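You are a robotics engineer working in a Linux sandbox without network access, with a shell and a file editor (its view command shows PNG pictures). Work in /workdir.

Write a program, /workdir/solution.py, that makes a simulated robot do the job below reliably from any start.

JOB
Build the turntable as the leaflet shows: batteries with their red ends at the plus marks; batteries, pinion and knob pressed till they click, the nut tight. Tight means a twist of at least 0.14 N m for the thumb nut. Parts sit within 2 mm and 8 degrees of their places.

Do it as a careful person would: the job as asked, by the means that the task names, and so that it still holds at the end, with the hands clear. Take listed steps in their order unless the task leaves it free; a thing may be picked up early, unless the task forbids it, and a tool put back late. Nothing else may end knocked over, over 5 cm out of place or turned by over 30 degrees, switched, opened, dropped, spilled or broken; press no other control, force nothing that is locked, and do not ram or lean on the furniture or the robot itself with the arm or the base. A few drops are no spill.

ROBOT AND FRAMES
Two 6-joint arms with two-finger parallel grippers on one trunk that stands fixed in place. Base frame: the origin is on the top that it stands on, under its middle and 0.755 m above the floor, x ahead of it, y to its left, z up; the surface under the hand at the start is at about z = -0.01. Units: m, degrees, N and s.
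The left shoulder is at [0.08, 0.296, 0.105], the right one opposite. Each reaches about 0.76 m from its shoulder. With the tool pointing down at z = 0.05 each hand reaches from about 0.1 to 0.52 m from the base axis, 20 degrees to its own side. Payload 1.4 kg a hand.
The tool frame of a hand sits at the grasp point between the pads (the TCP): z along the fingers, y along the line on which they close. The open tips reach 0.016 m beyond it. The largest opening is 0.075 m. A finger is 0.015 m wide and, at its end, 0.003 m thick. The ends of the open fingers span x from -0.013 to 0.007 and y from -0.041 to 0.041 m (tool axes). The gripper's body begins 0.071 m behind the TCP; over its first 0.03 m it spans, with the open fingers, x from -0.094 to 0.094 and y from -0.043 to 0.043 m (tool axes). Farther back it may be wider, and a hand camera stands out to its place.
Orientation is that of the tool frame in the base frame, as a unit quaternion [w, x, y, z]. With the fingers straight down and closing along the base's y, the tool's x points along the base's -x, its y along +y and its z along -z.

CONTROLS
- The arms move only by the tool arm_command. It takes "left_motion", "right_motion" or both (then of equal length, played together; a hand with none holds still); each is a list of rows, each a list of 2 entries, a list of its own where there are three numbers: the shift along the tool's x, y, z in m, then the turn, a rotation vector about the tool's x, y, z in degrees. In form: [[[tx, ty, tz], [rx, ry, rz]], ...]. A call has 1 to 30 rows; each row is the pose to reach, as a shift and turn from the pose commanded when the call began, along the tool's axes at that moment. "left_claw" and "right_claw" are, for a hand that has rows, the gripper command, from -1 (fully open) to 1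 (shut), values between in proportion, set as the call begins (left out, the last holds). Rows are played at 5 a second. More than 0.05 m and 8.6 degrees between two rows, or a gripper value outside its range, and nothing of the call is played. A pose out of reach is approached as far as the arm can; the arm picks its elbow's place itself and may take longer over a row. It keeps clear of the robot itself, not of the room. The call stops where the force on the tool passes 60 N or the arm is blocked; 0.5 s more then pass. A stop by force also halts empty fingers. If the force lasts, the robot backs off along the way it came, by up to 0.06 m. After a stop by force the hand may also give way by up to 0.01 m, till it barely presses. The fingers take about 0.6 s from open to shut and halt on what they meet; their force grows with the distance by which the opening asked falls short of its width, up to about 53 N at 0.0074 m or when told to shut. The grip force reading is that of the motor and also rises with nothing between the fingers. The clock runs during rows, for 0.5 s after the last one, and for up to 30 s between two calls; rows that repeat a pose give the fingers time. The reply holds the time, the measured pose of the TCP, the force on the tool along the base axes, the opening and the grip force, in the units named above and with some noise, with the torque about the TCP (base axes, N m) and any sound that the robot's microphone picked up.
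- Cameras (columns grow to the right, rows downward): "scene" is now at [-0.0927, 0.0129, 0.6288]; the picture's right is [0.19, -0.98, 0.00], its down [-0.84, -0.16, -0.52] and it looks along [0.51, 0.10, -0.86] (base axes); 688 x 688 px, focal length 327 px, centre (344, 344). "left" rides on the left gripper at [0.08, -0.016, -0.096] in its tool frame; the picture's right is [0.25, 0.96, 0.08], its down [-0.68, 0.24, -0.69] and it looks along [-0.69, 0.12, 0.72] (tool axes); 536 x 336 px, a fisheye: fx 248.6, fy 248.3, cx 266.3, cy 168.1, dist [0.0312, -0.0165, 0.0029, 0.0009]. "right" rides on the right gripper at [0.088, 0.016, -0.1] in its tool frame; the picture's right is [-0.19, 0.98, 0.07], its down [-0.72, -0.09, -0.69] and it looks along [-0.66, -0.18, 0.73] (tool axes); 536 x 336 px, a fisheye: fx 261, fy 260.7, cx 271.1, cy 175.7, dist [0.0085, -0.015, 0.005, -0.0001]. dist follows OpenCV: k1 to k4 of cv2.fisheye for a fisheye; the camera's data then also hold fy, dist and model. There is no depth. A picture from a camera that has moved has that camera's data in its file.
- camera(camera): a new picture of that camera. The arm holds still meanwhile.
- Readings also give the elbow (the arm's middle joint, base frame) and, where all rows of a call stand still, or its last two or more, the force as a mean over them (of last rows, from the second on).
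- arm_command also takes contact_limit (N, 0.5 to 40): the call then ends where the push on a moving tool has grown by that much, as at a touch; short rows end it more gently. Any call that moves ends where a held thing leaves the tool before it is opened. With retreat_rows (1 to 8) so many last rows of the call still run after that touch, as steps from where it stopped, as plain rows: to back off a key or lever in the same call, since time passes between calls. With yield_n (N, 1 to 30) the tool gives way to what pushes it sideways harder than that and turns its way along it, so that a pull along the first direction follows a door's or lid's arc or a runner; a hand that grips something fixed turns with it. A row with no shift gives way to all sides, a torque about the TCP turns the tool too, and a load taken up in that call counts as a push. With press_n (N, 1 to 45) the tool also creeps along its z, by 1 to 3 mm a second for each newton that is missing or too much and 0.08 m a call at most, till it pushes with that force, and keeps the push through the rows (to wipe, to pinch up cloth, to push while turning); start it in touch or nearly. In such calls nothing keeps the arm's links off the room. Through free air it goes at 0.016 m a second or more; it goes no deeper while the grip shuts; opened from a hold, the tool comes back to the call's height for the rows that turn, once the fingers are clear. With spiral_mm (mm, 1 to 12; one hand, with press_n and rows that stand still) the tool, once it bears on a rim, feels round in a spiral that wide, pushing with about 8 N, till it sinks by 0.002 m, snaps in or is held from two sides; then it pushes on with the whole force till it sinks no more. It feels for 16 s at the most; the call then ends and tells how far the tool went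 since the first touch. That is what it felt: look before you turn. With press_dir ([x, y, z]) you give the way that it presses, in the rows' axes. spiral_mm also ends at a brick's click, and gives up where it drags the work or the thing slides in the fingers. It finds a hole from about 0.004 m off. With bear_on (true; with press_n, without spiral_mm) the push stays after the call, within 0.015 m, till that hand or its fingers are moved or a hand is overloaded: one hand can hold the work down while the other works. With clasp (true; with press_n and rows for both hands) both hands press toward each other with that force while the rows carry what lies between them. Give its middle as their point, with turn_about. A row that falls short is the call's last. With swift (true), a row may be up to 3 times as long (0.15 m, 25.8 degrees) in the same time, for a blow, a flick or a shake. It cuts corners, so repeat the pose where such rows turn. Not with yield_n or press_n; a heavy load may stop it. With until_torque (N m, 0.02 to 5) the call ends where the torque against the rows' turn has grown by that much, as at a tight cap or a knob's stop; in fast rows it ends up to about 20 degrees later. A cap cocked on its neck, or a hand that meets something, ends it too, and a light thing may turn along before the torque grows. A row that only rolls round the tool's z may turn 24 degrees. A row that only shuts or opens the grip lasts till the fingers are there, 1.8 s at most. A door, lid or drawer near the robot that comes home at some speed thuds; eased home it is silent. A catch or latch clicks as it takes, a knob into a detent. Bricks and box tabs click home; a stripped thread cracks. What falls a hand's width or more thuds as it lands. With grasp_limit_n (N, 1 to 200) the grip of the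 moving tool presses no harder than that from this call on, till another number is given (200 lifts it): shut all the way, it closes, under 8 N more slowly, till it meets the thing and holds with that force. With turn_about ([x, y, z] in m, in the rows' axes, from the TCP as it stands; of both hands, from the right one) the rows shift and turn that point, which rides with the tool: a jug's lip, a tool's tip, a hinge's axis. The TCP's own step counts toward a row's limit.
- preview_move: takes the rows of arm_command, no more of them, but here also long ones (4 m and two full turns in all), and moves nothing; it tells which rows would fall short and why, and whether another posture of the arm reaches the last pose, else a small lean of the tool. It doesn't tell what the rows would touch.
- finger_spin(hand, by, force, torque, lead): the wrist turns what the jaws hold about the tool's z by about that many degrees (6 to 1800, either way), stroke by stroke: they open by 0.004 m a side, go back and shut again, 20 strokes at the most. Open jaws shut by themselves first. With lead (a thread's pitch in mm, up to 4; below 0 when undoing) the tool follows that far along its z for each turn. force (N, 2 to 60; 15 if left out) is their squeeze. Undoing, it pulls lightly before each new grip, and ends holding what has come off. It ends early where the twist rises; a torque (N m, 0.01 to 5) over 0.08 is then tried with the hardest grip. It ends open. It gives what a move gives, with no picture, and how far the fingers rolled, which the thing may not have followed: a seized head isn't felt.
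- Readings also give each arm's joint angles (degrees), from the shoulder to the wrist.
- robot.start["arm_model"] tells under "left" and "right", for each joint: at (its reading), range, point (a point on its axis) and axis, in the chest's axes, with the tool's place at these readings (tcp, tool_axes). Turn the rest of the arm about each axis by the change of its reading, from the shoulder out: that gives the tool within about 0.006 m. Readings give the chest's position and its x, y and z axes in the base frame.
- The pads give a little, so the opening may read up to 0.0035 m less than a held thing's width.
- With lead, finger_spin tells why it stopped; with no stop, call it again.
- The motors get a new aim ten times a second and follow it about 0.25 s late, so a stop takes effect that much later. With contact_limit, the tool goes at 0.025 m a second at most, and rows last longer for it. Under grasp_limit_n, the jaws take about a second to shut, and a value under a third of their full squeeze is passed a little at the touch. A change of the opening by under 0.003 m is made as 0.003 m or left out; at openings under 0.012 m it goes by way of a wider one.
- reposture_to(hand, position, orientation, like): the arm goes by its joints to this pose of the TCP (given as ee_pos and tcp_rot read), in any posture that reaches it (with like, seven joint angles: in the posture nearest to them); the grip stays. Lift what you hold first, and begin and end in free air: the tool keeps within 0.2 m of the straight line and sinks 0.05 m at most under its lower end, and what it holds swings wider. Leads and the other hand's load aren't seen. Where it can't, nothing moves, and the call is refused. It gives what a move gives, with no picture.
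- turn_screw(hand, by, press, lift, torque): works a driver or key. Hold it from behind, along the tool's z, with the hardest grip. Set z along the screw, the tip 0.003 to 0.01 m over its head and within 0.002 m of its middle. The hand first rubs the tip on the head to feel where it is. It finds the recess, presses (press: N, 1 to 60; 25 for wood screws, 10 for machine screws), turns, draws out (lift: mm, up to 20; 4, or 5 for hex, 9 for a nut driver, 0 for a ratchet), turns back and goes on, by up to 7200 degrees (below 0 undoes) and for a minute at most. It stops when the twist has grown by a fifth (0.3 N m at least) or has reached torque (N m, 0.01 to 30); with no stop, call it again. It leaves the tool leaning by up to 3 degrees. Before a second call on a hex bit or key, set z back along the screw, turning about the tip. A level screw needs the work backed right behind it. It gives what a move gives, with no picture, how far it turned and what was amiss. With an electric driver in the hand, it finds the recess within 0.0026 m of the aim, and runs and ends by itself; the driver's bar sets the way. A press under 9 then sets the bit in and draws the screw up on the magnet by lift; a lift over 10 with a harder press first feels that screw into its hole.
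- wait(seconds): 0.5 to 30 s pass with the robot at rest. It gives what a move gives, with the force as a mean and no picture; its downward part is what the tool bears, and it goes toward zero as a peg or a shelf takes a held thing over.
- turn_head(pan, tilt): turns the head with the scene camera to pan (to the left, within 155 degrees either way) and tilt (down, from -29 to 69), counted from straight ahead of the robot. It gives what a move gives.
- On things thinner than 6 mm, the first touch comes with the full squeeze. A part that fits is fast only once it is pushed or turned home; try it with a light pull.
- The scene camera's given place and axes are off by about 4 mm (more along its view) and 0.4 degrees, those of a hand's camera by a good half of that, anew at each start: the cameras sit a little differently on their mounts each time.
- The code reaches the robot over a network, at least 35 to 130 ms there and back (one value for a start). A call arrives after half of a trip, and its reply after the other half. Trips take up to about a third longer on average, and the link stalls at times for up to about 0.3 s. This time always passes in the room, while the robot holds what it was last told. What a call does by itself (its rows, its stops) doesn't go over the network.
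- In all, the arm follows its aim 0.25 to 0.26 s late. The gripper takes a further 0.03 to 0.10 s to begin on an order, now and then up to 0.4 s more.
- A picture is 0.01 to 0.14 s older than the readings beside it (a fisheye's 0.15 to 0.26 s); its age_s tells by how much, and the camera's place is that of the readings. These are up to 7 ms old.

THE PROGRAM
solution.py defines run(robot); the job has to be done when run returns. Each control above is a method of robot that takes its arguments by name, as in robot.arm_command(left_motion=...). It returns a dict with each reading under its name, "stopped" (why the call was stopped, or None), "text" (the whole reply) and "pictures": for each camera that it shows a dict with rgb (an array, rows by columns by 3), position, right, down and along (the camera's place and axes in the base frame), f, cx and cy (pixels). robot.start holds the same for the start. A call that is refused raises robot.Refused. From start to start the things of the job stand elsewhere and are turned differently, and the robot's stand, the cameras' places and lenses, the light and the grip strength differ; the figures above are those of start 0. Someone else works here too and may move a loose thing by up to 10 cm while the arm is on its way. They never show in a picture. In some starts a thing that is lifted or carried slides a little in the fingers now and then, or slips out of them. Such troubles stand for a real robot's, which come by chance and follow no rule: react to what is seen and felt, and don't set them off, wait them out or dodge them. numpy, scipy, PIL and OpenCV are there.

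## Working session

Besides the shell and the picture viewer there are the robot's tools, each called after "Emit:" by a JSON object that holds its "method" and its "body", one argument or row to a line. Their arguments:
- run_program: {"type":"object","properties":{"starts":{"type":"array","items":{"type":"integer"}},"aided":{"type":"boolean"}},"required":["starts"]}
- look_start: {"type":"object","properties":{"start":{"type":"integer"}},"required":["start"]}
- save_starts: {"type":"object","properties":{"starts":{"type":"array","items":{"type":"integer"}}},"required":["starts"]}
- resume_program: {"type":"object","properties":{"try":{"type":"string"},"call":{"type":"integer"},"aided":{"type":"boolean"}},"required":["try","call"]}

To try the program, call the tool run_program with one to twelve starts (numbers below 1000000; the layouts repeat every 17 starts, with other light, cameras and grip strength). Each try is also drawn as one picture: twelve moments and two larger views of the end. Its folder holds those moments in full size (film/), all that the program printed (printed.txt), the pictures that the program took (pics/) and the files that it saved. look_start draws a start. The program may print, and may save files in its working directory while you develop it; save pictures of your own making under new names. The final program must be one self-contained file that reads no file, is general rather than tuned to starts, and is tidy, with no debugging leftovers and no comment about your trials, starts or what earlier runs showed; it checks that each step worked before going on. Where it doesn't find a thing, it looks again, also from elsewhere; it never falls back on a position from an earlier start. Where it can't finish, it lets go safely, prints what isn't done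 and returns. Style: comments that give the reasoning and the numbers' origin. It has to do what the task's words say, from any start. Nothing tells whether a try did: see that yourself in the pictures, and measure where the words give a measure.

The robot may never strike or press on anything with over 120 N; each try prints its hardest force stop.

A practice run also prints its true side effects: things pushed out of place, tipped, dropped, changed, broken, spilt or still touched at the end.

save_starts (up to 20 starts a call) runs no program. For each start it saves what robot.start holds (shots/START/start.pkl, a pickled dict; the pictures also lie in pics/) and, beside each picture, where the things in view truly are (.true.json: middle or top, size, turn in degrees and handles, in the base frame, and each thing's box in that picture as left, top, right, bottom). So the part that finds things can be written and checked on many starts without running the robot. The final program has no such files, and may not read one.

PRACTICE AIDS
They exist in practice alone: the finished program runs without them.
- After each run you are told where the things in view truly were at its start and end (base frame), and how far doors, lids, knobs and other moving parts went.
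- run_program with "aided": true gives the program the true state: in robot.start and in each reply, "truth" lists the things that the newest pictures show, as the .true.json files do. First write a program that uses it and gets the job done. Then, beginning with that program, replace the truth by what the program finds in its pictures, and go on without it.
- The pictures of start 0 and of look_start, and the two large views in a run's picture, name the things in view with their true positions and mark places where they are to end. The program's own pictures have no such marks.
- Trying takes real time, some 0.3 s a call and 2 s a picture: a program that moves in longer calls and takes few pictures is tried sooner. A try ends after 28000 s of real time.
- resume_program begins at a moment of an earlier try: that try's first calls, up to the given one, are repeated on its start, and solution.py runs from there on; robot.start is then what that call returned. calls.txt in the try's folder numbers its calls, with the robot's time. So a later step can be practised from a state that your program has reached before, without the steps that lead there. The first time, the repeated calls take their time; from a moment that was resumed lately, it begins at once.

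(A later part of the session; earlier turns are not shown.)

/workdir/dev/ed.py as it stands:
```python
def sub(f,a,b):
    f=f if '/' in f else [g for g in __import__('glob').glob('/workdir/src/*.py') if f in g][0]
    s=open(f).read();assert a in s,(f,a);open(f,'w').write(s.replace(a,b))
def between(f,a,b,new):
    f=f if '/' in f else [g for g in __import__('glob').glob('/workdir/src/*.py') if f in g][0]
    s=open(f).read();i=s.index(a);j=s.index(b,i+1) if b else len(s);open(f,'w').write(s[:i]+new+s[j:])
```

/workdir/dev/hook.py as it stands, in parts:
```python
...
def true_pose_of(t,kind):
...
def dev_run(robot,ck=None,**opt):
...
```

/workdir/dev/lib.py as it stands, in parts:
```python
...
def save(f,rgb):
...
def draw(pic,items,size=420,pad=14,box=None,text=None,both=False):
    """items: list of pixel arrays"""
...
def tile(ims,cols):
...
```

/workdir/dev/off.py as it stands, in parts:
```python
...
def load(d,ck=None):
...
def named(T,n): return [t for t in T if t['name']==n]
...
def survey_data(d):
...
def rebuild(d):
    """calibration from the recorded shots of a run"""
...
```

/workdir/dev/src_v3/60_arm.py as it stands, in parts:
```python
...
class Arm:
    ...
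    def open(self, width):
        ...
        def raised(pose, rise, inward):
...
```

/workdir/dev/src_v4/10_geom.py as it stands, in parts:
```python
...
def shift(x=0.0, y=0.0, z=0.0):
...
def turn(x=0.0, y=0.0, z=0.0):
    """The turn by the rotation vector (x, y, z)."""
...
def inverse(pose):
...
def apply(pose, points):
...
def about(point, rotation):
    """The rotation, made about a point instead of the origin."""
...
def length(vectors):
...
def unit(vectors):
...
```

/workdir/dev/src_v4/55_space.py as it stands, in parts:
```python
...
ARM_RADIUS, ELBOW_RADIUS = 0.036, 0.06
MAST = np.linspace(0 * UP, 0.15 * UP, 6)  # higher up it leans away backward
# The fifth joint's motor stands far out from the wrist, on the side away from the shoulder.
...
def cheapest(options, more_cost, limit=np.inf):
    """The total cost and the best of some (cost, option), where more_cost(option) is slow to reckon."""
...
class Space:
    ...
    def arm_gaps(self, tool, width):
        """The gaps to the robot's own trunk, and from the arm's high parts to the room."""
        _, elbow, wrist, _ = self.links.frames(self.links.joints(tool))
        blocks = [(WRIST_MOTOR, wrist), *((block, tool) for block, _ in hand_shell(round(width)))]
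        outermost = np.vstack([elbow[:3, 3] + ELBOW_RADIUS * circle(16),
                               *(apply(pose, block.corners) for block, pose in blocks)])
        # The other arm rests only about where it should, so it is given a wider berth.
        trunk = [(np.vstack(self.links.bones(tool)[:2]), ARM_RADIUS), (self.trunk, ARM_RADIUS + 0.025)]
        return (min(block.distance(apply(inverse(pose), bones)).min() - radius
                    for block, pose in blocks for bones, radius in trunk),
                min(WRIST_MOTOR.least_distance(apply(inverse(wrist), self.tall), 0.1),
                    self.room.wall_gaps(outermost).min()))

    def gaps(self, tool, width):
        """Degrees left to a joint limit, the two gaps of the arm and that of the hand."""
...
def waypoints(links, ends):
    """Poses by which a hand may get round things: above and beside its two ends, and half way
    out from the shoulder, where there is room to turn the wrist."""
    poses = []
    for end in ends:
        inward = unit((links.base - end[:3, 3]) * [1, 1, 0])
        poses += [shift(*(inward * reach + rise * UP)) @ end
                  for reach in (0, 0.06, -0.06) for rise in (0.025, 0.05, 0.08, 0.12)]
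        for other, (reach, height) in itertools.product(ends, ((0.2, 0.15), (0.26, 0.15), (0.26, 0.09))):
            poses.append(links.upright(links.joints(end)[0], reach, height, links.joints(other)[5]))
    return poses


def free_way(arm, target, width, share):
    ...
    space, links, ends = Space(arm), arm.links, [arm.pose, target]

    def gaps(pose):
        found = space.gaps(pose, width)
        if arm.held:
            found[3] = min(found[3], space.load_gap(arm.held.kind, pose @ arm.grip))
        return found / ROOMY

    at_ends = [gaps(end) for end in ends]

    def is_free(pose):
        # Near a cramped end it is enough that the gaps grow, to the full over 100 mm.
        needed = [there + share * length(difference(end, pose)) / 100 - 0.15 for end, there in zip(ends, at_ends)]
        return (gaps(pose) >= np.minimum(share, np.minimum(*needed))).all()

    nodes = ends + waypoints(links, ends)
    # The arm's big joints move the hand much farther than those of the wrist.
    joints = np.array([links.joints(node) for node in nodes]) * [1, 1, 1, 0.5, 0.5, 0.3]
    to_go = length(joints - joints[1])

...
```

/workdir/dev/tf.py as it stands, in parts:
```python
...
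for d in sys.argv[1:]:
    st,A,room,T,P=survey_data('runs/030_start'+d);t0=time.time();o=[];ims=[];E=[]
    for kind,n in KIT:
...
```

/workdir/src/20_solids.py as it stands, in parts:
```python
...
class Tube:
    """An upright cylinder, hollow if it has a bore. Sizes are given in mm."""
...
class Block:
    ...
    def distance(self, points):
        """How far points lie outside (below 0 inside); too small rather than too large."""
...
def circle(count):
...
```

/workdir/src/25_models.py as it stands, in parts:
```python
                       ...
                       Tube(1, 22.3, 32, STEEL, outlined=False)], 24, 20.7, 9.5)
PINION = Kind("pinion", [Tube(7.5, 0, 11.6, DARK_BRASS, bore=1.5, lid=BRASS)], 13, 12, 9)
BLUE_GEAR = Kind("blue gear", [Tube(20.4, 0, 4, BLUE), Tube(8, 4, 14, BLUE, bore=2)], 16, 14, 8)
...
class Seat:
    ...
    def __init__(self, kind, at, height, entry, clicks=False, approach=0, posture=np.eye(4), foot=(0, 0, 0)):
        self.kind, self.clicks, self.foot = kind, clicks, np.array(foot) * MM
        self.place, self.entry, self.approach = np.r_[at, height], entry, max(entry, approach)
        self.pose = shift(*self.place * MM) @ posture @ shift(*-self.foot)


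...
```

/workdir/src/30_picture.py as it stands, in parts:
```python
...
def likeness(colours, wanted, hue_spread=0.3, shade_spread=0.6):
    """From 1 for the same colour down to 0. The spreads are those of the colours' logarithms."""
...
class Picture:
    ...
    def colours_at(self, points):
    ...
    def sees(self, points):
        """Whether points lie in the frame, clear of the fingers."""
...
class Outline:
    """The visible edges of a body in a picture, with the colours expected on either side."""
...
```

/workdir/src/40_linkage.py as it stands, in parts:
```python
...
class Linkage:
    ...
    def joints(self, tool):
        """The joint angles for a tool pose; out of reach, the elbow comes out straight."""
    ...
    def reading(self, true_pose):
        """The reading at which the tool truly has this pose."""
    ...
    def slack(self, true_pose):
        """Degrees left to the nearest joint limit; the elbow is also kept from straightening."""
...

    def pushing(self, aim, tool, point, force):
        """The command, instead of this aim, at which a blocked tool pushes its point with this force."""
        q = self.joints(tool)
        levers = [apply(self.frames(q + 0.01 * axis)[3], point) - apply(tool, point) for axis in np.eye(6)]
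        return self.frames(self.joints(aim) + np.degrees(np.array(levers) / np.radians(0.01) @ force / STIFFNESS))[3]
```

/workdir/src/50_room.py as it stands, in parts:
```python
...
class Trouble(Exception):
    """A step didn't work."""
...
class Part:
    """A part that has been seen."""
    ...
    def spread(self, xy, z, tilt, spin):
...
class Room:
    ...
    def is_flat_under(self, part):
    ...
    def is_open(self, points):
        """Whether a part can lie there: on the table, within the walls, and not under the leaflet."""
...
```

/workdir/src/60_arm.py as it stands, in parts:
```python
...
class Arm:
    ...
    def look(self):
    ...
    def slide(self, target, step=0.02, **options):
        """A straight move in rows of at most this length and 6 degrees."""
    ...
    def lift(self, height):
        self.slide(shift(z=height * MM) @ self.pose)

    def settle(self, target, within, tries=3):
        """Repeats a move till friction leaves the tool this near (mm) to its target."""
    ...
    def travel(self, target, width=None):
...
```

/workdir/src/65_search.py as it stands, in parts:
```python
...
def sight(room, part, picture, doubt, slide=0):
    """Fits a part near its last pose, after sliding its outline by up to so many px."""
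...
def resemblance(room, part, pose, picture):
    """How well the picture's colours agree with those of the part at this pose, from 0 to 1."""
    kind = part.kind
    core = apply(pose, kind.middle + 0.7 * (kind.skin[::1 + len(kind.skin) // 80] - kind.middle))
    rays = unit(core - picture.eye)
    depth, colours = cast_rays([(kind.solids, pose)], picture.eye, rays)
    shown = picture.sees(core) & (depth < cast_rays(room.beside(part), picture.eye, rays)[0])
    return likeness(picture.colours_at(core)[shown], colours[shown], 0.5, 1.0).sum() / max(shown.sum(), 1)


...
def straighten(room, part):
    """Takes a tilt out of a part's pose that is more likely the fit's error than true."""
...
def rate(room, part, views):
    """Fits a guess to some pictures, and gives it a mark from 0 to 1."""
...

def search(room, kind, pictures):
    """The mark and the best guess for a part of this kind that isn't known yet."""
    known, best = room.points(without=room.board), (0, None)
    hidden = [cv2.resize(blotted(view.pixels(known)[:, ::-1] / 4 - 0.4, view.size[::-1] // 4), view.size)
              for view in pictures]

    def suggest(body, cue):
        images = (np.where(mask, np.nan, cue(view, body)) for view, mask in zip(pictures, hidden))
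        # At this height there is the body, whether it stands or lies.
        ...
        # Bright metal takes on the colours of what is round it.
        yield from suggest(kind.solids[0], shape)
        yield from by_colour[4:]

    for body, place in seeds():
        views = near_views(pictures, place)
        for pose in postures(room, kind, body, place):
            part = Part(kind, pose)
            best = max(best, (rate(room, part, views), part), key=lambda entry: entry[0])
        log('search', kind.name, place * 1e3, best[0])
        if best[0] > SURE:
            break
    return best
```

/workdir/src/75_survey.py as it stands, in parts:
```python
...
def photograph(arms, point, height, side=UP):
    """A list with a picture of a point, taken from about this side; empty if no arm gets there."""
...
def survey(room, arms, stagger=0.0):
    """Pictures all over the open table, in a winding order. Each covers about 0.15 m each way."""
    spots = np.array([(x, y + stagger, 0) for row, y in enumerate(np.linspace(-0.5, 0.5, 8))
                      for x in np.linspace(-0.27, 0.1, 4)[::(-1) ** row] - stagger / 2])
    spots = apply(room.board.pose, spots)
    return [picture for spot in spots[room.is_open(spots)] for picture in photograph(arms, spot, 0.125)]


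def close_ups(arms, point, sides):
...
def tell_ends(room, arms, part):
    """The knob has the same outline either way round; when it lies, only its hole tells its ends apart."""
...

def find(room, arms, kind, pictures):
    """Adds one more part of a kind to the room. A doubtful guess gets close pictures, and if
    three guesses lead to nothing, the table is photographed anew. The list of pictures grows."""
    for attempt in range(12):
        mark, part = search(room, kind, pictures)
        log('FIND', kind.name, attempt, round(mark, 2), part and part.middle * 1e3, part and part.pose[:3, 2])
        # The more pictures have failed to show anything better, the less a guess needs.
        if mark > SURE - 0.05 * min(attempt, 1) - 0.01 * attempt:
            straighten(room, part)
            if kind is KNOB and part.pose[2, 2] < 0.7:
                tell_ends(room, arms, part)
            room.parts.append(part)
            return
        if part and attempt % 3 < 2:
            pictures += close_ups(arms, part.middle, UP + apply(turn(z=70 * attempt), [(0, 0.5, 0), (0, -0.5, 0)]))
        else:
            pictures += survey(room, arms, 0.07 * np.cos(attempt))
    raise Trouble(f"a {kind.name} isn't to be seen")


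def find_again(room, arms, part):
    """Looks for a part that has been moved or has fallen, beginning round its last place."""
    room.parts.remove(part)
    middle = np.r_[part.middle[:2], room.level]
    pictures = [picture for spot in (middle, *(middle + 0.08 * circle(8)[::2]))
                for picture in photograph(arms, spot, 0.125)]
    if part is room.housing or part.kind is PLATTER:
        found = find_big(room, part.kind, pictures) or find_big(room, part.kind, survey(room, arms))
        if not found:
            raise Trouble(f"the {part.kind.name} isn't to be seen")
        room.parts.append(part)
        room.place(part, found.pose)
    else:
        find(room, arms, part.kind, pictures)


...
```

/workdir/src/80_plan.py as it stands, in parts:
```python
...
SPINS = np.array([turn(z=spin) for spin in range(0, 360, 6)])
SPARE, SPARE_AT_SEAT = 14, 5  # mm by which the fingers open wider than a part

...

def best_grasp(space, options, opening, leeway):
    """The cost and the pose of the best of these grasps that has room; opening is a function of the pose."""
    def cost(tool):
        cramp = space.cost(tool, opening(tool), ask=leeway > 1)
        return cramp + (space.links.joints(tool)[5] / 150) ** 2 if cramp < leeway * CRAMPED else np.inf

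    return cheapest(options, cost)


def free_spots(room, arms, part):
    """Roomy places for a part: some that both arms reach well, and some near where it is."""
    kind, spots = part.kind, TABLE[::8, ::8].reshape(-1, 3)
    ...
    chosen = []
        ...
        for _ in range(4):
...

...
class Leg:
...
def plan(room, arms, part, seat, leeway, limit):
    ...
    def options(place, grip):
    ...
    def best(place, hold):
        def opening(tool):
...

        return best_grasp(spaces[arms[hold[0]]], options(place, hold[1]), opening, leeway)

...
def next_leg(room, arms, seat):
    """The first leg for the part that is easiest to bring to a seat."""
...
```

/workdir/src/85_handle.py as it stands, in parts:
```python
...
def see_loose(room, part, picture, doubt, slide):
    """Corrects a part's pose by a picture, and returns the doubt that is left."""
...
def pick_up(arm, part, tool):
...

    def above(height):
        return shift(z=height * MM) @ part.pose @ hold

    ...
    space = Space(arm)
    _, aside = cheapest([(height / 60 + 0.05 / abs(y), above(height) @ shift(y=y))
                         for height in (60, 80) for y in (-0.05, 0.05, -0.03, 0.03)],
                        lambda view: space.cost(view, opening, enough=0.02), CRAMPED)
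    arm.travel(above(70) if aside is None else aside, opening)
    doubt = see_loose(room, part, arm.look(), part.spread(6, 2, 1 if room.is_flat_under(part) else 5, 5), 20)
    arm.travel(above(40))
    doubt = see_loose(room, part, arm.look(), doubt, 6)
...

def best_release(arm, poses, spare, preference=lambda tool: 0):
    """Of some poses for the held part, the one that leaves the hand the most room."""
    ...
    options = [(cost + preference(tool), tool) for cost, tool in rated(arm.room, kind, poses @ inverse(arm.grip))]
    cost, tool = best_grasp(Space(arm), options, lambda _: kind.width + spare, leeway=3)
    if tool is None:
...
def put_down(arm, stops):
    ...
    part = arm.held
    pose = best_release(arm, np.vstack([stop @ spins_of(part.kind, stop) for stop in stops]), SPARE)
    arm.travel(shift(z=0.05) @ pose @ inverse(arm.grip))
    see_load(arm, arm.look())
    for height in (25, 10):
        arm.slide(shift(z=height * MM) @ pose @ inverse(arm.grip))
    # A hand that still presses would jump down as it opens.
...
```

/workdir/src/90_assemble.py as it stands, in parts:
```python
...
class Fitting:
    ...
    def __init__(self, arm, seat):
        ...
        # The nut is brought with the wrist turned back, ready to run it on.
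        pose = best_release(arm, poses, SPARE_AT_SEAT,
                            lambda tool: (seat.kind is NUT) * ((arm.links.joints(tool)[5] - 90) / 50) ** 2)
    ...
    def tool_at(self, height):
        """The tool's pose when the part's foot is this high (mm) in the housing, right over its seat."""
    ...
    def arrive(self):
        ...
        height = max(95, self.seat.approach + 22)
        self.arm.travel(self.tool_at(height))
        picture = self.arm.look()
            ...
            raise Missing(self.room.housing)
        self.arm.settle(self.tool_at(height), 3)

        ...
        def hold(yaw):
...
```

Emit:
{"method": "run_program", "body": {
  "starts": [15,1],
  "aided": true
}}

```text
start 15: the program ran to its end; ended at 377 s after 183 calls; force stops 0; side effects: none; picture: runs/034_start15/film.png
truly, at the start (base frame, m): motor middle [0.298, 0.035, 0.01], turned 68.0 degrees; blue gear middle [0.072, 0.583, 0.001], turned -70.0 degrees; yellow gear middle [0.236, 0.394, 0.01], turned 74.0 degrees; red gear middle [0.243, 0.458, 0.012], turned 129.0 degrees; ball post middle [0.182, 0.376, 0.026], turned 33.0 degrees; ball post middle [0.16, 0.412, 0.026], turned 126.0 degrees; ball post middle [0.149, 0.451, 0.026], turned 88.0 degrees; ball post middle [0.221, 0.578, 0.026], turned 123.0 degrees; platter middle [0.421, -0.283, 0.014], turned 73.0 degrees; pinion middle [0.188, -0.034, 0.0], turned -94.0 degrees; battery middle [0.459, 0.073, 0.01], turned -25.0 degrees; battery middle [0.162, 0.053, 0.001], turned -78.0 degrees; battery middle [0.378, 0.009, 0.001], turned -6.0 degrees; thumb nut middle [0.22, -0.346, 0.011], turned -86.0 degrees; speed knob middle [0.251, 0.029, 0.002], turned 50.0 degrees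; turntable leaflet middle [0.384, 0.547, 0.136], turned -86.0 degrees
truly, at the end (base frame, m): motor middle [0.298, 0.035, 0.01], turned 68.0 degrees; blue gear middle [0.072, 0.583, 0.001], turned -70.0 degrees; yellow gear middle [0.236, 0.394, 0.01], turned 74.0 degrees; red gear middle [0.243, 0.458, 0.012], turned 129.0 degrees; ball post middle [0.182, 0.376, 0.026], turned 33.0 degrees; ball post middle [0.16, 0.412, 0.026], turned 126.0 degrees; ball post middle [0.149, 0.451, 0.026], turned 88.0 degrees; ball post middle [0.221, 0.578, 0.026], turned 123.0 degrees; platter middle [0.421, -0.283, 0.014], turned 73.0 degrees; pinion middle [0.188, -0.034, 0.0], turned -94.0 degrees; battery middle [0.459, 0.073, 0.01], turned -25.0 degrees; battery middle [0.255, 0.218, 0.021], turned -86.0 degrees; battery middle [0.378, 0.009, 0.001], turned -6.0 degrees; thumb nut middle [0.22, -0.346, 0.011], turned -86.0 degrees; speed knob middle [0.251, 0.029, 0.002], turned 50.0 degrees; blue backdrop board middle [0.334, 0.18, 0.004], turned -86.0 degrees
Trying again, as a pose was out of reach.
Trying again, as a pose was out of reach.
Trying again, as a pose was out of reach.
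Trying again, as a pose was out of reach.
ended Halt('troubles')

start 1: the program ran to its end; ended at 1288 s after 496 calls; force stops 0; side effects: none; picture: runs/034_start1/film.png
truly, at the start (base frame, m): motor middle [0.222, -0.169, 0.017], turned -23.0 degrees; blue gear middle [0.302, 0.289, 0.008], turned 42.0 degrees; yellow gear middle [0.295, 0.52, 0.008], turned 59.0 degrees; red gear middle [0.312, 0.416, 0.01], turned 83.0 degrees; ball post middle [0.241, 0.299, 0.024], turned -21.0 degrees; ball post middle [0.234, 0.343, 0.024], turned 42.0 degrees; ball post middle [0.211, 0.423, 0.024], turned -79.0 degrees; ball post middle [0.16, 0.507, 0.015], turned 77.0 degrees; platter middle [0.431, -0.347, 0.012], turned 42.0 degrees; pinion middle [0.35, -0.031, -0.002], turned 134.0 degrees; battery middle [0.303, -0.424, 0.008], turned 150.0 degrees; battery middle [0.207, -0.356, 0.008], turned -78.0 degrees; battery middle [0.377, -0.17, 0.008], turned -55.0 degrees; thumb nut middle [0.284, -0.314, 0.009], turned 37.0 degrees; speed knob middle [0.247, -0.445, 0.009], turned -131.0 degrees; turntable housing middle [0.33, 0.136, 0.044], turned -90.0 degrees
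truly, at the end (base frame, m): motor middle [0.222, -0.169, 0.017], turned -23.0 degrees; blue gear middle [0.302, 0.289, 0.008], turned 42.0 degrees; yellow gear middle [0.295, 0.52, 0.008], turned 59.0 degrees; red gear middle [0.312, 0.416, 0.01], turned 83.0 degrees; ball post middle [0.241, 0.299, 0.024], turned -21.0 degrees; ball post middle [0.234, 0.343, 0.024], turned 42.0 degrees; ball post middle [0.211, 0.423, 0.024], turned -79.0 degrees; ball post middle [0.16, 0.507, 0.015], turned 77.0 degrees; platter middle [0.431, -0.347, 0.012], turned 42.0 degrees; pinion middle [0.35, -0.031, -0.002], turned 134.0 degrees; battery middle [0.303, -0.424, 0.008], turned 150.0 degrees; battery middle [0.207, -0.356, 0.008], turned -78.0 degrees; battery middle [0.377, -0.17, 0.008], turned -55.0 degrees; thumb nut middle [0.284, -0.314, 0.009], turned 37.0 degrees; speed knob middle [0.247, -0.445, 0.009], turned -131.0 degrees; pair of orange shorts middle [0.129, 0.892, 0.191], its own corners (two of the hem, then the upper outer ends) [[0.088, 0.902, 0.158], [0.09, 0.783, 0.159], [0.199, 0.772, 0.162], [0.226, 0.912, 0.16]], the middle of its top edge [0.15, 0.814, 0.159], 18% lying open
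ended Trouble("a pinion isn't to be seen")
```

```bash
cd /workdir; cat /tmp/o1 /tmp/o2 | grep -o "SPEE.*"; sed -n '/CHECKPOINT/,$p' runs/034_start15/log.txt | grep -v "camera" | cut -c1-290 | head -64; grep "^FIND [mp]" runs/034_start1/log.txt
```

```text
SPEE 0.98e3 THUM 0.55e2 MOTO 0.62e2 PINI 0.66e3
SPEE 0.85e2t87/90 THUM 0.86e4 MOTO 0.73e2 PINI 0.86e3
SPEE 0.96e2 THUM 0.81e3 MOTO 0.74e2 PINI 0.70e2
SPEE 0.88e2 THUM 0.81e5 MOTO 0.81e2 PINI 0.86e2
SPEE 0.94e3 THUM 0.83e4 MOTO 0.66e2 PINI 0.78e1
SPEE 0.96e2 THUM 0.86e3 MOTO 0.80e2 PINI 0.85e1
SPEE 0.95e3t4/0 THUM 0.82e4 MOTO 0.57e2 PINI 0.60e1
SPEE 0.85e3 THUM 0.77e4 MOTO 0.67e4 PINI 0.74e1
CHECKPOINT battery 146 t 298.7 cpu 89 21:50:24
plan battery [164.23  49.45   2.34] 5.2 [[159.0, 73.0, 2.0], (0, -90.0, 25.0), [254.0, 242.0, 21.0]]
plan battery [462.95  72.96   8.75] inf []
plan battery [381.01   7.01   1.32] inf []
way 1 26
  #147 t334.6 l 26 [-396.4 -464.1  -81.2] {'claw': 0.25} -> [207.5  58.4  71.5] F [-1.3, 0.9, -1.3] w 28.3 0.0  
loose battery [0.1  0.54 1.19] [0.11 0.13 0.  ] 1.0 78 mark 0.91
way 1 3
  #149 t336.0 l 3 [ -1.9 -47.3  19. ]  -> [165.3  47.   52.6] F [1.1, -1.2, 0.0] w 28.3 0.0  
loose battery [-0.78 -0.93 -0.68] [ 0.04 -0.16  0.  ] 0.66 91 mark 0.61
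  #151 t337.1 l 2 [ 1.3 -5.  18.2]  -> [160.4  48.1  35.5] F [0.9, -1.7, 0.7] w 28.3 0.0  
  #152 t338.3 l 3 [-0.2 -0.1 23.5]  -> [159.   47.5  13. ] F [-0.8, 0.2, 1.4] w 28.3 0.1  
  #153 t339.3 l 2 [-0.1  1.4  1. ]  -> [159.5  47.6  13. ] F [-1.1, 0.7, 0.8] w 28.3 0.3  
  #154 t340.4 l 2 [-0.1  0.8  1. ]  -> [159.8  47.6  12.9] F [-1.5, 1.0, 2.4] w 28.3 0.1  
at grasp [ 0.4  -0.75  0.88 -0.03 -0.06  0.26]
TRUTH battery [0.162, 0.053, 0.001] -78.0 0 belief-true [ 2.  -3.8  3.5] foot in housing 
  #156 t342.3 l 5 [0. 0. 0.] {'claw': 1.0} -> [158.7  47.6  12.9] F [0.1, 0.3, 0.7] w 13.2 53.9  
  #157 t343.7 l 4 [ -0.4  -0.5 -50.1]  -> [159.9  48.4  55.2] F [0.4, -0.8, -1.2] w 13.2 53.8  
load battery [24.5   0.12  9.93] [-1.  0. -0.] [-0.23  0.12  0.24 -0.02 -0.25 -0.  ] 0.9 93
release 3.4 [-38.52 -12.39 138.7   44.89   8.2  -48.29]
way 1 10
  #159 t346.7 l 10 [149.8 120.4 -52.9]  -> [252.8 217.  109.4] F [0.9, 0.0, 0.3] w 13.2 53.8  
load battery [24.52  0.27  9.94] [-1.  0. -0.] [-0.22  0.27  0.22 -0.05 -0.25 -0.  ] 0.91 93
housing [ 0.93  0.99  0.38 -0.19  0.12  0.18] 0.88 1151
  #161 t348.4 l 4 [-0.3 -8.  49.9]  -> [257.7 215.5  63.7] F [0.3, -1.0, -0.1] w 13.2 53.9  
  #162 t349.4 l 2 [ 1.4 -3.   4.1]  -> [256.2 216.8  59.3] F [-0.4, 0.0, -0.3] w 13.2 53.6  
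  #163 t352.0 l 10 [ 0.1 -3.4 12.8]  -> [255.5 216.7  42.6] F [-0.5, 1.4, 1.1] w 13.2 53.6  
housing [-1.27 -1.16 -0.01  0.02 -0.12 -0.18] 0.79 1349
load battery [24.39 -0.11 10.07] [-1.    0.01 -0.01] [-0.09 -0.11  0.36 -0.3  -0.38 -0.  ] 0.88 92
PECK hover [0.89 1.08 0.49]
  #165 t355.0 l 10 [-1.  -1.5  2.2]  -> [254.5 215.7  41.9] F [-1.1, 0.7, 0.8] w 13.2 54.3  
  #166 t356.0 l 2 [ 0.  -0.5  2.4]  -> [255.4 215.2  39.7] F [-0.1, 0.3, 0.8] w 13.2 54.4  
  #167 t357.0 l 2 [ 0.  -0.5  2.4]  -> [254.6 215.3  36.7] F [-0.2, -0.1, 1.2] w 13.2 54.1  
housing [ 0.01 -0.76  0.16 -0.11 -0.04 -0.05] 0.77 1300
load battery [24.15  0.3  10.  ] [-1. -0.  0.] [-0.16  0.3   0.59  0.02  0.05 -0.  ] 0.79 81
PECK [0. 0.] [ 0.57 -0.39 -5.5 ] -0.0 [-0.2 -0.1  1.2]
TRUTH battery [0.256, 0.218, 0.027] -86.0 14 belief-true [ 0.4 -1.4  1.1] foot in housing [-26.08  -0.28  15.  ]
  #169 t358.5 l 2 [ 0.2 -0.8  2.4]  -> [255.1 215.2  35.8] F [0.0, -0.5, 2.8] w 13.2 54.1  
  #170 t359.5 l 2 [ 0.1 -1.   2.4]  -> [255.  214.9  35.3] F [-0.4, -0.1, 3.9] w 13.2 53.8  
housing [ 0.27  0.98 -0.1   0.12  0.02  0.02] 0.79 1284
load battery [24.16  0.3  10.01] [-1. -0.  0.] [-0.14  0.3   0.59  0.04  0.03 -0.  ] 0.79 73
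LOWER [ 0.79 -1.08  5.25] 3.5 [-0.4 -0.1  3.9]
TRUTH battery [0.256, 0.218, 0.026] -86.0 14 belief-true [ 0.8 -1.2  0.7] foot in housing [-26.08  -0.27  14.  ]
  #172 t360.9 l 2 [-0.   0.8 -3.5]  -> [255.  214.9  35.4] F [1.2, 0.0, 2.6] w 13.2 53.7  
  #173 t362.1 l 3 [ 1.3 -9.9  5.4]  -> [254.  214.5  34.7] F [0.1, -0.9, 4.4] w 13.2 54.2  
  #174 t363.3 l 3 [ 1.5 -9.9  5.4]  -> [253.6 214.6  33. ] F [0.2, -0.9, 8.8] w 13.2 54.1  
  #175 t364.5 l 3 [ 1.6 -9.8  5.3]  -> [252.4 213.9  29.3] F [1.6, -0.8, 10.0] w 13.2 53.4  heard: snap
  #176 t366.3 l 6 [ -4.6  27.9 -16.6]  -> [254.5 215.5  30.2] F [-1.0, -0.5, 0.5] w 13.2 53.7  
PRESS True
  #177 t367.5 l 3 [0. 0. 0.] {'claw': 0.49} -> [253.1 216.8  30.2] F [-0.2, 0.1, -1.3] w 19.3 0.1  
  #178 t368.9 l 4 [  0.    9.3 -44.1]  -> [253.5 215.5  73.8] F [0.1, 0.5, -0.8] w 19.3 0.2  
housing [ 0.31  0.49  0.12 -0.03  0.1  -0.01] 0.84 1258
SEAT battery [0.02 0.01 1.08] [ 0.54  0.03 -0.  ] 0.91 47
TRUTH battery [0.255, 0.218, 0.021] -86.0 14 belief-true [1.3 0.4 1.6] foot in housing [-27.07  -0.21   9.  ]
CHECKPOINT battery 179 t 368.9 cpu 95 21:51:50
plan battery [462.95  72.96   8.75] inf []
plan battery [381.01   7.01   1.32] 5.4 [[357.0, 10.0, 1.0], (0, -90.0, 25.0), [229.0, 241.0, 22.0]]
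way 1 20
  #180 t373.7 l 20 [-213.3  108.2   15.7] {'claw': 0.25} -> [303.9  75.4 151.4] F [-2.1, 1.5, -1.7] w 28.3 0.0  left hand out of reach, approached as far as the arm can: row 15 (row 15: joint 4 at its end (1 is at the shoulder); short by 0.02 m and 1.0 degrees)
TROUBLE a pose was out of reach
CHECKPOINT battery 180 t 373.7 cpu 96 21:51:54
plan battery [462.95  72.96   8.75] inf []
plan battery [381.01   7.01   1.32] 5.4 [[357.0, 10.0, 1.0], (0, -90.0, 25.0), [229.0, 241.0, 22.0]]
way 1 5
FIND motor 0 0.4 [246.   427.9   12.12] [ 0.61 -0.79  0.01]
FIND motor 1 0.42 [ 19.35 332.05   3.41] [-0.98  0.18  0.02]
FIND motor 2 0.33 [ 221.24 -173.57   12.61] [ 0.95  0.31 -0.05]
FIND motor 3 0.61 [ 222.32 -170.78   19.92] [0.03 0.11 0.99]
FIND pinion 0 0.41 [348.81 -30.78  -1.27] [ 0.   -0.01  1.  ]
FIND pinion 1 0.44 [350.   -29.72  -2.06] [0.   0.02 1.  ]
FIND pinion 2 0.44 [349.86 -31.9   -1.32] [-0.    0.02  1.  ]
FIND pinion 3 0.44 [349.86 -31.9   -1.32] [-0.    0.02  1.  ]
FIND pinion 4 0.41 [350.01 -31.5   -1.26] [ 0.88  0.47 -0.03]
FIND pinion 5 0.46 [349.76 -30.72  -1.15] [-0.84 -0.55 -0.01]
FIND pinion 6 0.46 [349.76 -30.72  -1.15] [-0.84 -0.55 -0.01]
FIND pinion 7 0.41 [349.73 -30.16  -0.97] [-0.79 -0.62  0.05]
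FIND pinion 8 0.44 [350.35 -32.35  -1.34] [ 0.89  0.46 -0.  ]
FIND pinion 9 0.41 [349.87 -30.37  -0.57] [-0.03  0.02  1.  ]
FIND pinion 10 0.44 [350.35 -32.35  -1.34] [ 0.89  0.46 -0.  ]
FIND pinion 11 0.43 [351.22 -31.24  -0.91] [-0.97 -0.23  0.04]
```

```bash
cd /workdir; grep "out of reach," runs/034_start15/log.txt | cut -c1-290; tail -3 runs/034_start15/calls.txt | cut -c1-600; cat > /tmp/a.py <<'E'
import sys;sys.path.insert(0,'/workdir/dev')
from off import *
for k in(179,180,181):
    job=pickle.load(open(f'runs/034_start15/ck{k}.pkl','rb'));a=job.arms[0];print(a.links.joints(a.reading),a.links.joints(a.aim),a.links.slack(a.pose))
print(a.links.errors)
if not os.path.exists('runs/034_start1/ck999.pkl'): rebuild('runs/034_start1')
st,A,room,T,P=survey_data('runs/034_start1');ims=[]
for kind in(PINION,MOTOR):
    p=Part(kind,true_pose_of(named(T,kind.name)[0],kind));V=sorted([v for v in P if v.sees(p.middle+.015*circle(8)).all()],key=lambda v:length(v.eye-p.middle))
    for v in V[:18:3] if kind is PINION else V[:6]:
        f=sight(room,p,v,spread(4,2,.3,.3),10);ims.append(draw(v,[Outline(v,kind.solids,f.pose,[v.hand]).pixels],200,8,text=f'{f.support:.2f} {resemblance(room,p,f.pose,v):.2f}',both=True))
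save('/tmp/a.png',tile(ims,3))
E
python /tmp/a.py
```

```text
  #118 t240.0 r 30 [268.8 477.1  -1.8] {'claw': -1.0} -> [ 38.1 118.6 214.4] F [2.3, -4.7, -3.2] w 75.0 0.0  right hand out of reach, approached as far as the arm can: row 26 (row 26: the arm would meet the robot's body; short by 0.027 m and 6.0 degrees)
  #180 t373.7 l 20 [-213.3  108.2   15.7] {'claw': 0.25} -> [303.9  75.4 151.4] F [-2.1, 1.5, -1.7] w 28.3 0.0  left hand out of reach, approached as far as the arm can: row 15 (row 15: joint 4 at its end (1 is at the shoulder); short by 0.02 m and 1.0 degrees)
  #181 t374.7 l 5 [-75.3 -62.5  69.9] {'claw': 0.25} -> [307.5  72.1 148.7] F [-1.7, 1.4, -0.1] w 28.3 0.0  left hand out of reach, approached as far as the arm can: row 1 (row 1: joint 4 at its end (1 is at the shoulder); short by 0.029 m and 2.0 degrees)
  #182 t375.8 l 5 [-71.2 -59.7  67.4] {'claw': 0.25} -> [313.8  66.  144.1] F [-1.8, 0.7, -1.5] w 28.3 0.0  left hand out of reach, approached as far as the arm can: row 1 (row 1: joint 4 at its end (1 is at the shoulder); short by 0.021 m and 2.0 degrees)
  #183 t376.9 l 5 [-63.7 -55.   62.8] {'claw': 0.25} -> [319.9  59.9 139.1] F [-2.1, 1.4, -0.6] w 28.3 0.0  left hand out of reach, approached as far as the arm can: row 1 (row 1: joint 4 at its end (1 is at the shoulder); short by 0.021 m and 2.0 degrees)
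181 374.7 s arm_command
182 375.8 s arm_command
183 376.9 s arm_command
[-38.91 -15.45 130.65  56.23   7.97 -49.33] [-38.95 -16.06 130.42  56.63   8.07 -49.34] 29.91222475949231
[-39.88  23.47  70.13  87.63   2.65  32.57] [-43.42  65.38  13.76 107.27   9.36  36.11] -1.5967821645747762
[-40.07  24.57  69.14  87.47   2.97  32.64] [-44.75  77.74  13.76 100.86  15.7   38.15] -1.4426834154194381
[ 0.69 -0.31 -0.02  0.41  0.07  1.19  0.02  0.05  0.54 -0.65 -0.9  -0.11 -1.88 -0.18 -0.2   0.    1.77 -1.87 -0.41]
```

View /tmp/a.png

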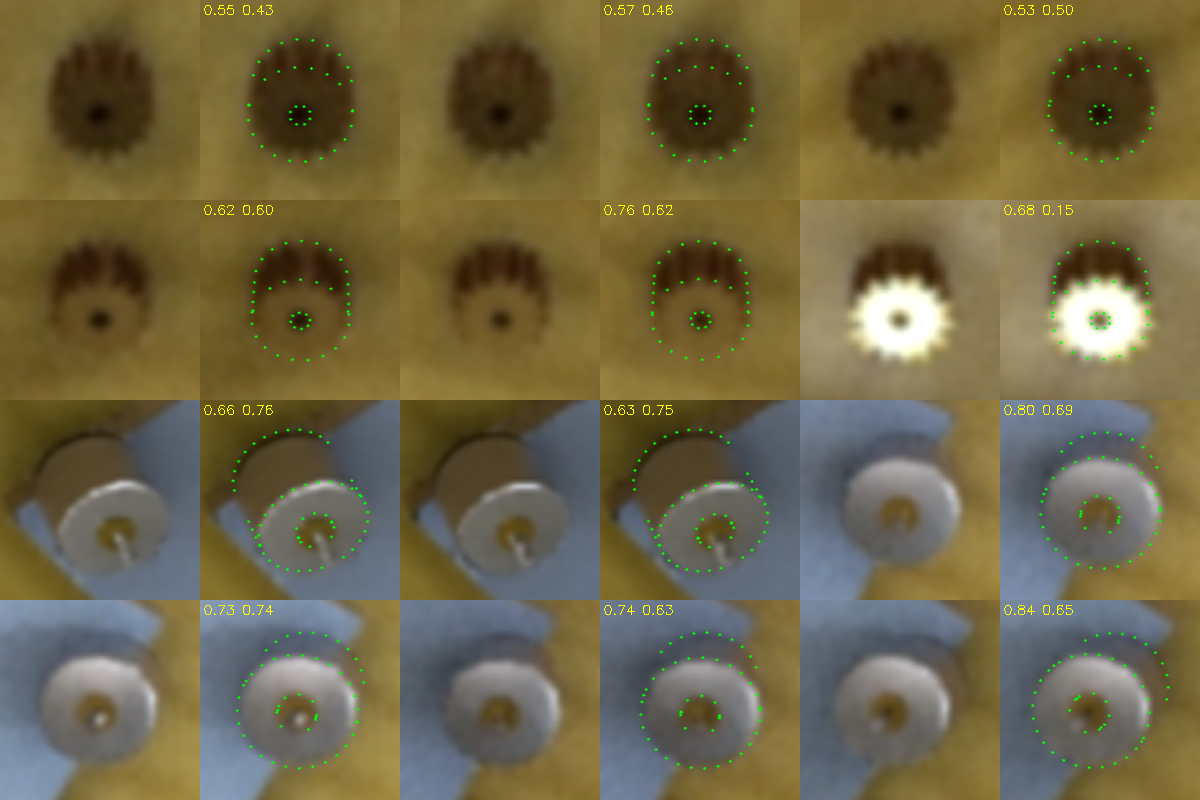

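```bash
cd /workdir; cat > /tmp/a.py <<'E'
import sys;sys.path.insert(0,'/workdir/dev')
from off import *
job=pickle.load(open(f'runs/034_start15/ck179.pkl','rb'));a=job.arms[0]
Arm.reaches=lambda s,p:True
def follow(s,poses,**k):
    for p in poses: print(p[:3,3]*1e3,s.links.joints(s.links.reading(p)))
    raise SystemExit
Arm.follow=follow
leg=next_leg(job.room,job.arms,job.seats[0]);pick_up(leg.arm,leg.part,leg.tool)
E
python /tmp/a.py; grep -B6 -A3 "#118 " runs/034_start15/log.txt | cut -c1-150
```

```text
[251.33 211.42  81.64] [-38.83 -13.59 127.31  58.47   7.21 -42.05]
[249.92 204.63  88.49] [-38.76 -11.73 123.98  60.71   6.45 -34.77]
[248.62 197.26  95.36] [-38.69  -9.87 120.65  62.94   5.69 -27.48]
[247.51 189.32 102.27] [-38.61  -8.02 117.33  65.16   4.94 -20.2 ]
[246.67 180.89 109.2 ] [-38.54  -6.17 114.    67.38   4.18 -12.91]
[246.18 172.   116.14] [-38.47  -4.32 110.69  69.59   3.43  -5.62]
[246.09 162.74 123.06] [-38.41  -2.47 107.37  71.8    2.67   1.67]
[246.48 153.17 129.94] [-38.34  -0.62 104.06  74.     1.92   8.96]
[247.38 143.37 136.75] [-38.27   1.22 100.75  76.2    1.18  16.25]
[248.85 133.44 143.45] [-38.2    3.07  97.45  78.39   0.43  23.55]
[250.89 123.47 150.  ] [-38.14   4.91  94.14  80.58  -0.31  30.84]
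[250.89 123.47 150.  ] [-38.14   4.91  94.14  80.58  -0.31  30.84]
[277.37 102.74 155.23] [-38.89  13.48  82.98  84.19   1.06  31.6 ]
[301.79  82.58 154.69] [-39.64  22.01  71.89  87.77   2.42  32.35]
[323.54  63.61 148.64] [-40.39  30.47  60.93  91.29   3.78  33.1 ]
[342.05  46.44 137.46] [-41.13  38.82  50.21  94.69   5.14  33.84]
[356.86  31.66 121.66] [-41.88  46.91  40.02  97.82   6.51  34.59]
[367.61  19.83 101.86] [-42.62  54.28  31.31 100.19   7.87  35.33]
[374.03  11.46  78.75] [-43.36  59.38  27.26 100.17   9.23  36.07]
[381.37   4.67  83.2 ] [-43.36  65.87  13.97 106.98   9.23  36.07]
way 1 13
  #115 t229.0 l 13 [ 52.2 -72.8   3.2] {'claw': -1.0} -> [ 93.8 110.7 126.1] F [1.0, -0.8, 0.1] w 75.0 0.1  
  #116 camera left
way 1 17
  #117 t233.7 l 17 [-238.3  218.1 -113.4]  -> [214.4 431.  145.9] F [0.6, 0.0, 0.6] w 75.0 0.1  
way 1 31
  #118 t240.0 r 30 [268.8 477.1  -1.8] {'claw': -1.0} -> [ 38.1 118.6 214.4] F [2.3, -4.7, -3.2] w 75.0 0.0  right hand out of reach, approached as fa
no view [0.06 0.23 0.  ]
way 1 0
way 0.5 23
```

```bash
cd /workdir; python - <<'E'
import sys;sys.path.insert(0,'/workdir/dev')
from ed import *
sub('40_','    def pushing(','''    def raised(self, tool, height):
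        """The pose this much (mm) higher. Far out, the hand has to lean outward to get there."""
        pose = shift(z=height * MM) @ tool
        axis = unit(np.cross(pose[:3, 3] - self.base, UP))
        leaning = [about(pose[:3, 3], turn(*axis * lean)) @ pose for lean in range(0, 31)]
        return next((each for each in leaning if self.slack(each) > min(2, self.slack(tool) - 1)), pose)

    def pushing(''')
sub('60_','self.slide(shift(z=height * MM) @ self.pose)','self.slide(self.links.raised(self.pose, height))')
sub('55_','''MAST = np.linspace(0 * UP, 0.15 * UP, 6)  # higher up it leans away backward''','''MAST = np.vstack([np.linspace(0 * UP, 0.15 * UP, 6), np.linspace(0.15 * UP, (-0.12, 0, 0.6), 12)])''')
between('55_','        trunk = [(np.vstack','                min(WRIST_MOTOR','''        column, upper_arm, forearm, _ = self.links.bones(tool)
        trunk = [(np.r_[column, upper_arm], ARM_RADIUS), (self.trunk, ARM_RADIUS + 0.025)]
        return (min(length(forearm[:, None] - self.trunk).min() - ARM_RADIUS - ELBOW_RADIUS - 0.025,
                    *(block.distance(apply(inverse(pose), bones)).min() - radius
                      for block, pose in blocks for bones, radius in trunk)),
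''')
sub('55_','''        poses += [shift(*(inward * reach + rise * UP)) @ end
                  for reach in (0, 0.06, -0.06) for rise in (0.025, 0.05, 0.08, 0.12)]''','''        poses += [links.raised(shift(*inward * reach) @ end, rise)
                  for reach in (0, 0.06, -0.06) for rise in (25, 50, 80, 120)]''')
sub('55_','''    at_ends = [gaps(end) for end in ends]
''','''    at_ends = [gaps(end) for end in ends]
    if links.slack(target) < -1:
        return []
''')
between('80_','def best_grasp','def free_spots','''def best_grasp(space, options, opening, leeway, headroom):
    """The cost and the pose of the best of these grasps that has room, and from which the hand can
    rise straight by the headroom (mm). opening is a function of the pose."""
    def cost(tool):
        if space.links.slack(shift(z=headroom * MM) @ tool) < 0:
            return np.inf
        cramp = space.cost(tool, opening(tool), ask=leeway > 1)
        return cramp + (space.links.joints(tool)[5] / 150) ** 2 if cramp < leeway * CRAMPED else np.inf

    return cheapest(options, cost)


''')
sub('80_','options(place, hold[1]), opening, leeway)','''options(place, hold[1]), opening, leeway,
                          seat.headroom + 6 if place == 1 else HEADROOM)''')
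sub('80_','SPARE, SPARE_AT_SEAT','HEADROOM = 10  # mm by which a hand must be able to rise straight from the table\nSPARE, SPARE_AT_SEAT')
sub('25_','''        self.pose = shift(*self.place''','''        self.headroom = self.approach + 21 - height  # for the strokes with which the seat is sought
        self.pose = shift(*self.place''')
sub('85_','def best_release(arm, poses, spare, pref','def best_release(arm, poses, spare, headroom, pref')
sub('85_','leeway=3)','3, headroom)')
sub('85_','for stop in stops]), SPARE)','for stop in stops]), SPARE, 0)')
sub('90_','poses, SPARE_AT_SEAT,','poses, SPARE_AT_SEAT, seat.headroom,')
sub('85_','return shift(z=height * MM) @ part.pose @ hold','return arm.links.raised(part.pose @ hold @ shift(y=aside), height)')
sub('85_','def above(height):','def above(height, aside=0.0):')
sub('85_','above(height) @ shift(y=y))','above(height, y))')
sub('85_','_, aside = cheapest','_, side_view = cheapest')
sub('85_','above(70) if aside is None else aside','above(60) if side_view is None else side_view')
sub('85_','shift(z=0.05) @ pose @ inverse(arm.grip))','arm.links.raised(pose @ inverse(arm.grip), 50))')
sub('85_','arm.slide(shift(z=height * MM) @ pose @ inverse(arm.grip))','arm.slide(arm.links.raised(pose @ inverse(arm.grip), height))')
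sub('90_','self.arm.travel(self.tool_at(height))','self.arm.travel(self.arm.links.raised(self.tool_at(self.seat.approach), height - self.seat.approach))')
sub('90_','self.arm.settle(self.tool_at(height), 3)','self.arm.settle(self.arm.links.raised(self.tool_at(self.seat.approach), height - self.seat.approach), 3)')
sub('75_','''    spots = apply(room.board.pose, spots)
    return [picture for spot in spots[room.is_open(spots)] for picture in photograph(arms, spot, 0.125)]''','''    spots = [spot for spot in apply(room.board.pose, spots)
             if room.is_open(spot) and all(length((spot - arm.links.base)[:2]) > 0.09 for arm in arms)]
    return [picture for spot in spots for picture in photograph(arms, spot, 0.125)]''')
# marks
sub('25_','Tube(7.5, 0, 11.6,','Tube(7.1, 0, 11.8,')
sub('65_','''    return likeness(picture.colours_at(core)[shown], colours[shown], 0.5, 1.0).sum() / max(shown.sum(), 1)''','''    # Bright metal may mirror anything from the dark hand to the lamp.
    shade_spread = 2.0 if kind in (MOTOR, PINION, NUT) else 1.0
    return likeness(picture.colours_at(core)[shown], colours[shown], 0.5, shade_spread).sum() / max(shown.sum(), 1)''')
sub('65_','''            best = max(best, (rate(room, part, views), part), key=lambda entry: entry[0])
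''','''            mark = rate(room, part, views)
            if mark > best[0]:
                best = max(best, (mark * plausibility(room, part), part), key=lambda entry: entry[0])
''')
sub('65_','def search(','''def plausibility(room, part):
    """Under 1 for a guess that cuts into something known, or that lies although such parts mostly stand."""
    kind, points = part.kind, apply(inverse(part.pose), room.points())
    inside = (length(points[:, :2]) < kind.radius - 3 * MM) & (abs(points[:, 2] - kind.height / 2) < kind.height / 2)
    return 0.75 ** (inside.sum() > 5) * 0.92 ** (kind is not BATTERY and part.pose[2, 2] < 0.7)


def search(''')
between('75_','def find(','def find_again','''def find(room, arms, kind, pictures):
    """Adds one more part of a kind to the room. A doubtful guess gets close pictures, and after
    every two of those the table is photographed anew. The list of pictures grows."""
    # The more pictures have failed to show anything better, the less of a mark a guess needs.
    for attempt, needed in enumerate((SURE, 0.5, 0.47, 0.47, 0.43, 0.4, 0.4, 0.37, 0.37)):
        mark, part = search(room, kind, pictures)
        log('FIND', kind.name, attempt, round(mark, 2), part and part.middle * 1e3, part and part.pose[:3, 2])
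        if mark > needed:
            straighten(room, part)
            if kind is KNOB and part.pose[2, 2] < 0.7:
                tell_ends(room, arms, part)
            room.parts.append(part)
            return
        if part and attempt % 3 < 2:
            pictures += close_ups(arms, part.middle, UP + apply(turn(z=70 * attempt), [(0, 0.8, 0), (0, -0.8, 0)]))
        else:
            pictures += survey(room, arms, 0.07 * np.cos(attempt))
    raise Trouble(f"a {kind.name} isn't to be seen")


''')
sub('/workdir/dev/tf.py',"survey_data('runs/030_start'+d)","survey_data('runs/'+(d if '_' in d else '030_start'+d))")
E
python dev/tf.py 033_start1 18 47 12 15 > /tmp/o1 & python dev/tf.py 034_start1 34 26 20 23 >/tmp/o2; wait; cat /tmp/o1 /tmp/o2
```

```text
033_start1 66 74 RED  0.72e2 BLUE 0.83e1 YELL 0.65e3 BATT 0.83e2 0.82e2 0.82e1 BALL 0.93e2 0.76e2 0.87e4 0.91e2 SPEE 0.97e3 THUM 0.68e2 MOTO 0.48e1 PINI 0.54e2
18 62 44 RED  0.63e3 BLUE 0.80e5 YELL 0.64e4 BATT 0.90e3 0.83e2 0.79e2 BALL 0.78e1 0.89e2 0.83e4 0.92e3 SPEE 0.98e3 THUM 0.59e2 MOTO 0.65e2 PINI 0.70e2
47 62 69 RED  0.76e3 BLUE 0.88e3 YELL 0.60e1 BATT 0.64e1 0.71e4t18/21 0.75e4 BALL 0.84e3 0.71e9 0.65e2t89/90 0.86e2 SPEE 0.78e2t87/90 THUM 0.88e4 MOTO 0.76e2 PINI 0.87e3
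12 47 35 RED  0.73e3 BLUE 0.85e4 YELL 0.67e4 BATT 0.80e2 0.72e3 0.80e3 BALL 0.92e2 0.83e3 0.69e2t91/90 0.83e4 SPEE 0.96e2 THUM 0.83e3 MOTO 0.75e2 PINI 0.74e2
15 62 48 RED  0.69e2 BLUE 0.84e5 YELL 0.79e2 BATT 0.87e3 0.84e3 0.79e3 BALL 0.84e2 0.77e1 0.88e2 0.90e3 SPEE 0.88e2 THUM 0.83e5 MOTO 0.83e2 PINI 0.87e2
034_start1 218 131 RED  0.69e2 BLUE 0.82e2 YELL 0.66e4 BATT 0.79e4 0.86e2 0.78e2 BALL 0.83e3 0.84e2 0.79e3 0.79e5 SPEE 0.98e2 THUM 0.77e3 MOTO 0.64e3t7/0 PINI 0.45e1t92/0
34 61 37 RED  0.73e4 BLUE 0.86e5 YELL 0.63e3 BATT 0.61e1 0.77e3 0.79e2 BALL 0.84e2 0.66e2 0.85e3 0.65e3t84/90 SPEE 0.94e3 THUM 0.84e4 MOTO 0.67e2 PINI 0.79e1
26 61 41 RED  0.80e4 BLUE 0.74e7t5/0 YELL 0.84e4 BATT 0.71e1 0.65e1t16/15 0.74e5 BALL 0.84e7 0.79e2 0.74e3t5/0 0.81e5 SPEE 0.96e2 THUM 0.89e3 MOTO 0.82e2 PINI 0.87e1
20 62 65 RED  0.67e3 BLUE 0.84e5 YELL 0.61e5 BATT 0.87e2 0.81e3 0.86e3 BALL 0.86e2 0.72e2 0.84e2 0.61e2 SPEE 0.95e3t4/0 THUM 0.83e4 MOTO 0.59e2 PINI 0.74e1
23 49 45 RED  0.62e3 BLUE 0.83e5 YELL 0.80e1 BATT 0.75e3t18/21 0.67e3 0.72e4 BALL 0.88e13 0.94e3 0.63e6 0.82e0 SPEE 0.85e3 THUM 0.78e4 MOTO 0.69e4 PINI 0.79e1
```

```bash
cd /workdir; python - <<'E'
import sys;sys.path.insert(0,'/workdir/dev')
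from ed import *
sub('65_','''    return 0.75 ** (inside.sum() > 5) * 0.92 ** (kind is not BATTERY and part.pose[2, 2] < 0.7)''','''    lying = {BATTERY: 1, POST: 0.95, KNOB: 0.95}.get(kind, 0.8)
    return (0.75 if inside.sum() > 5 else 1) * (lying if part.pose[2, 2] < 0.7 else 1)''')
sub('85_','''    doubt = see_loose(room, part, arm.look(), part.spread(6, 2, 1 if room.is_flat_under(part) else 5, 5), 20)
''','''    doubt = part.spread(6, 2, 1, 5) if room.is_flat_under(part) else part.spread(8, 6, 4, 5)
    doubt = see_loose(room, part, arm.look(), doubt, 20)
''')
E
cat > solution.py <<'E'
import sys;sys.path.insert(0,'/workdir/dev')
import lib
def run(robot): lib.dev_run(robot,troubles=4)
E
```

```text
(no output)
```

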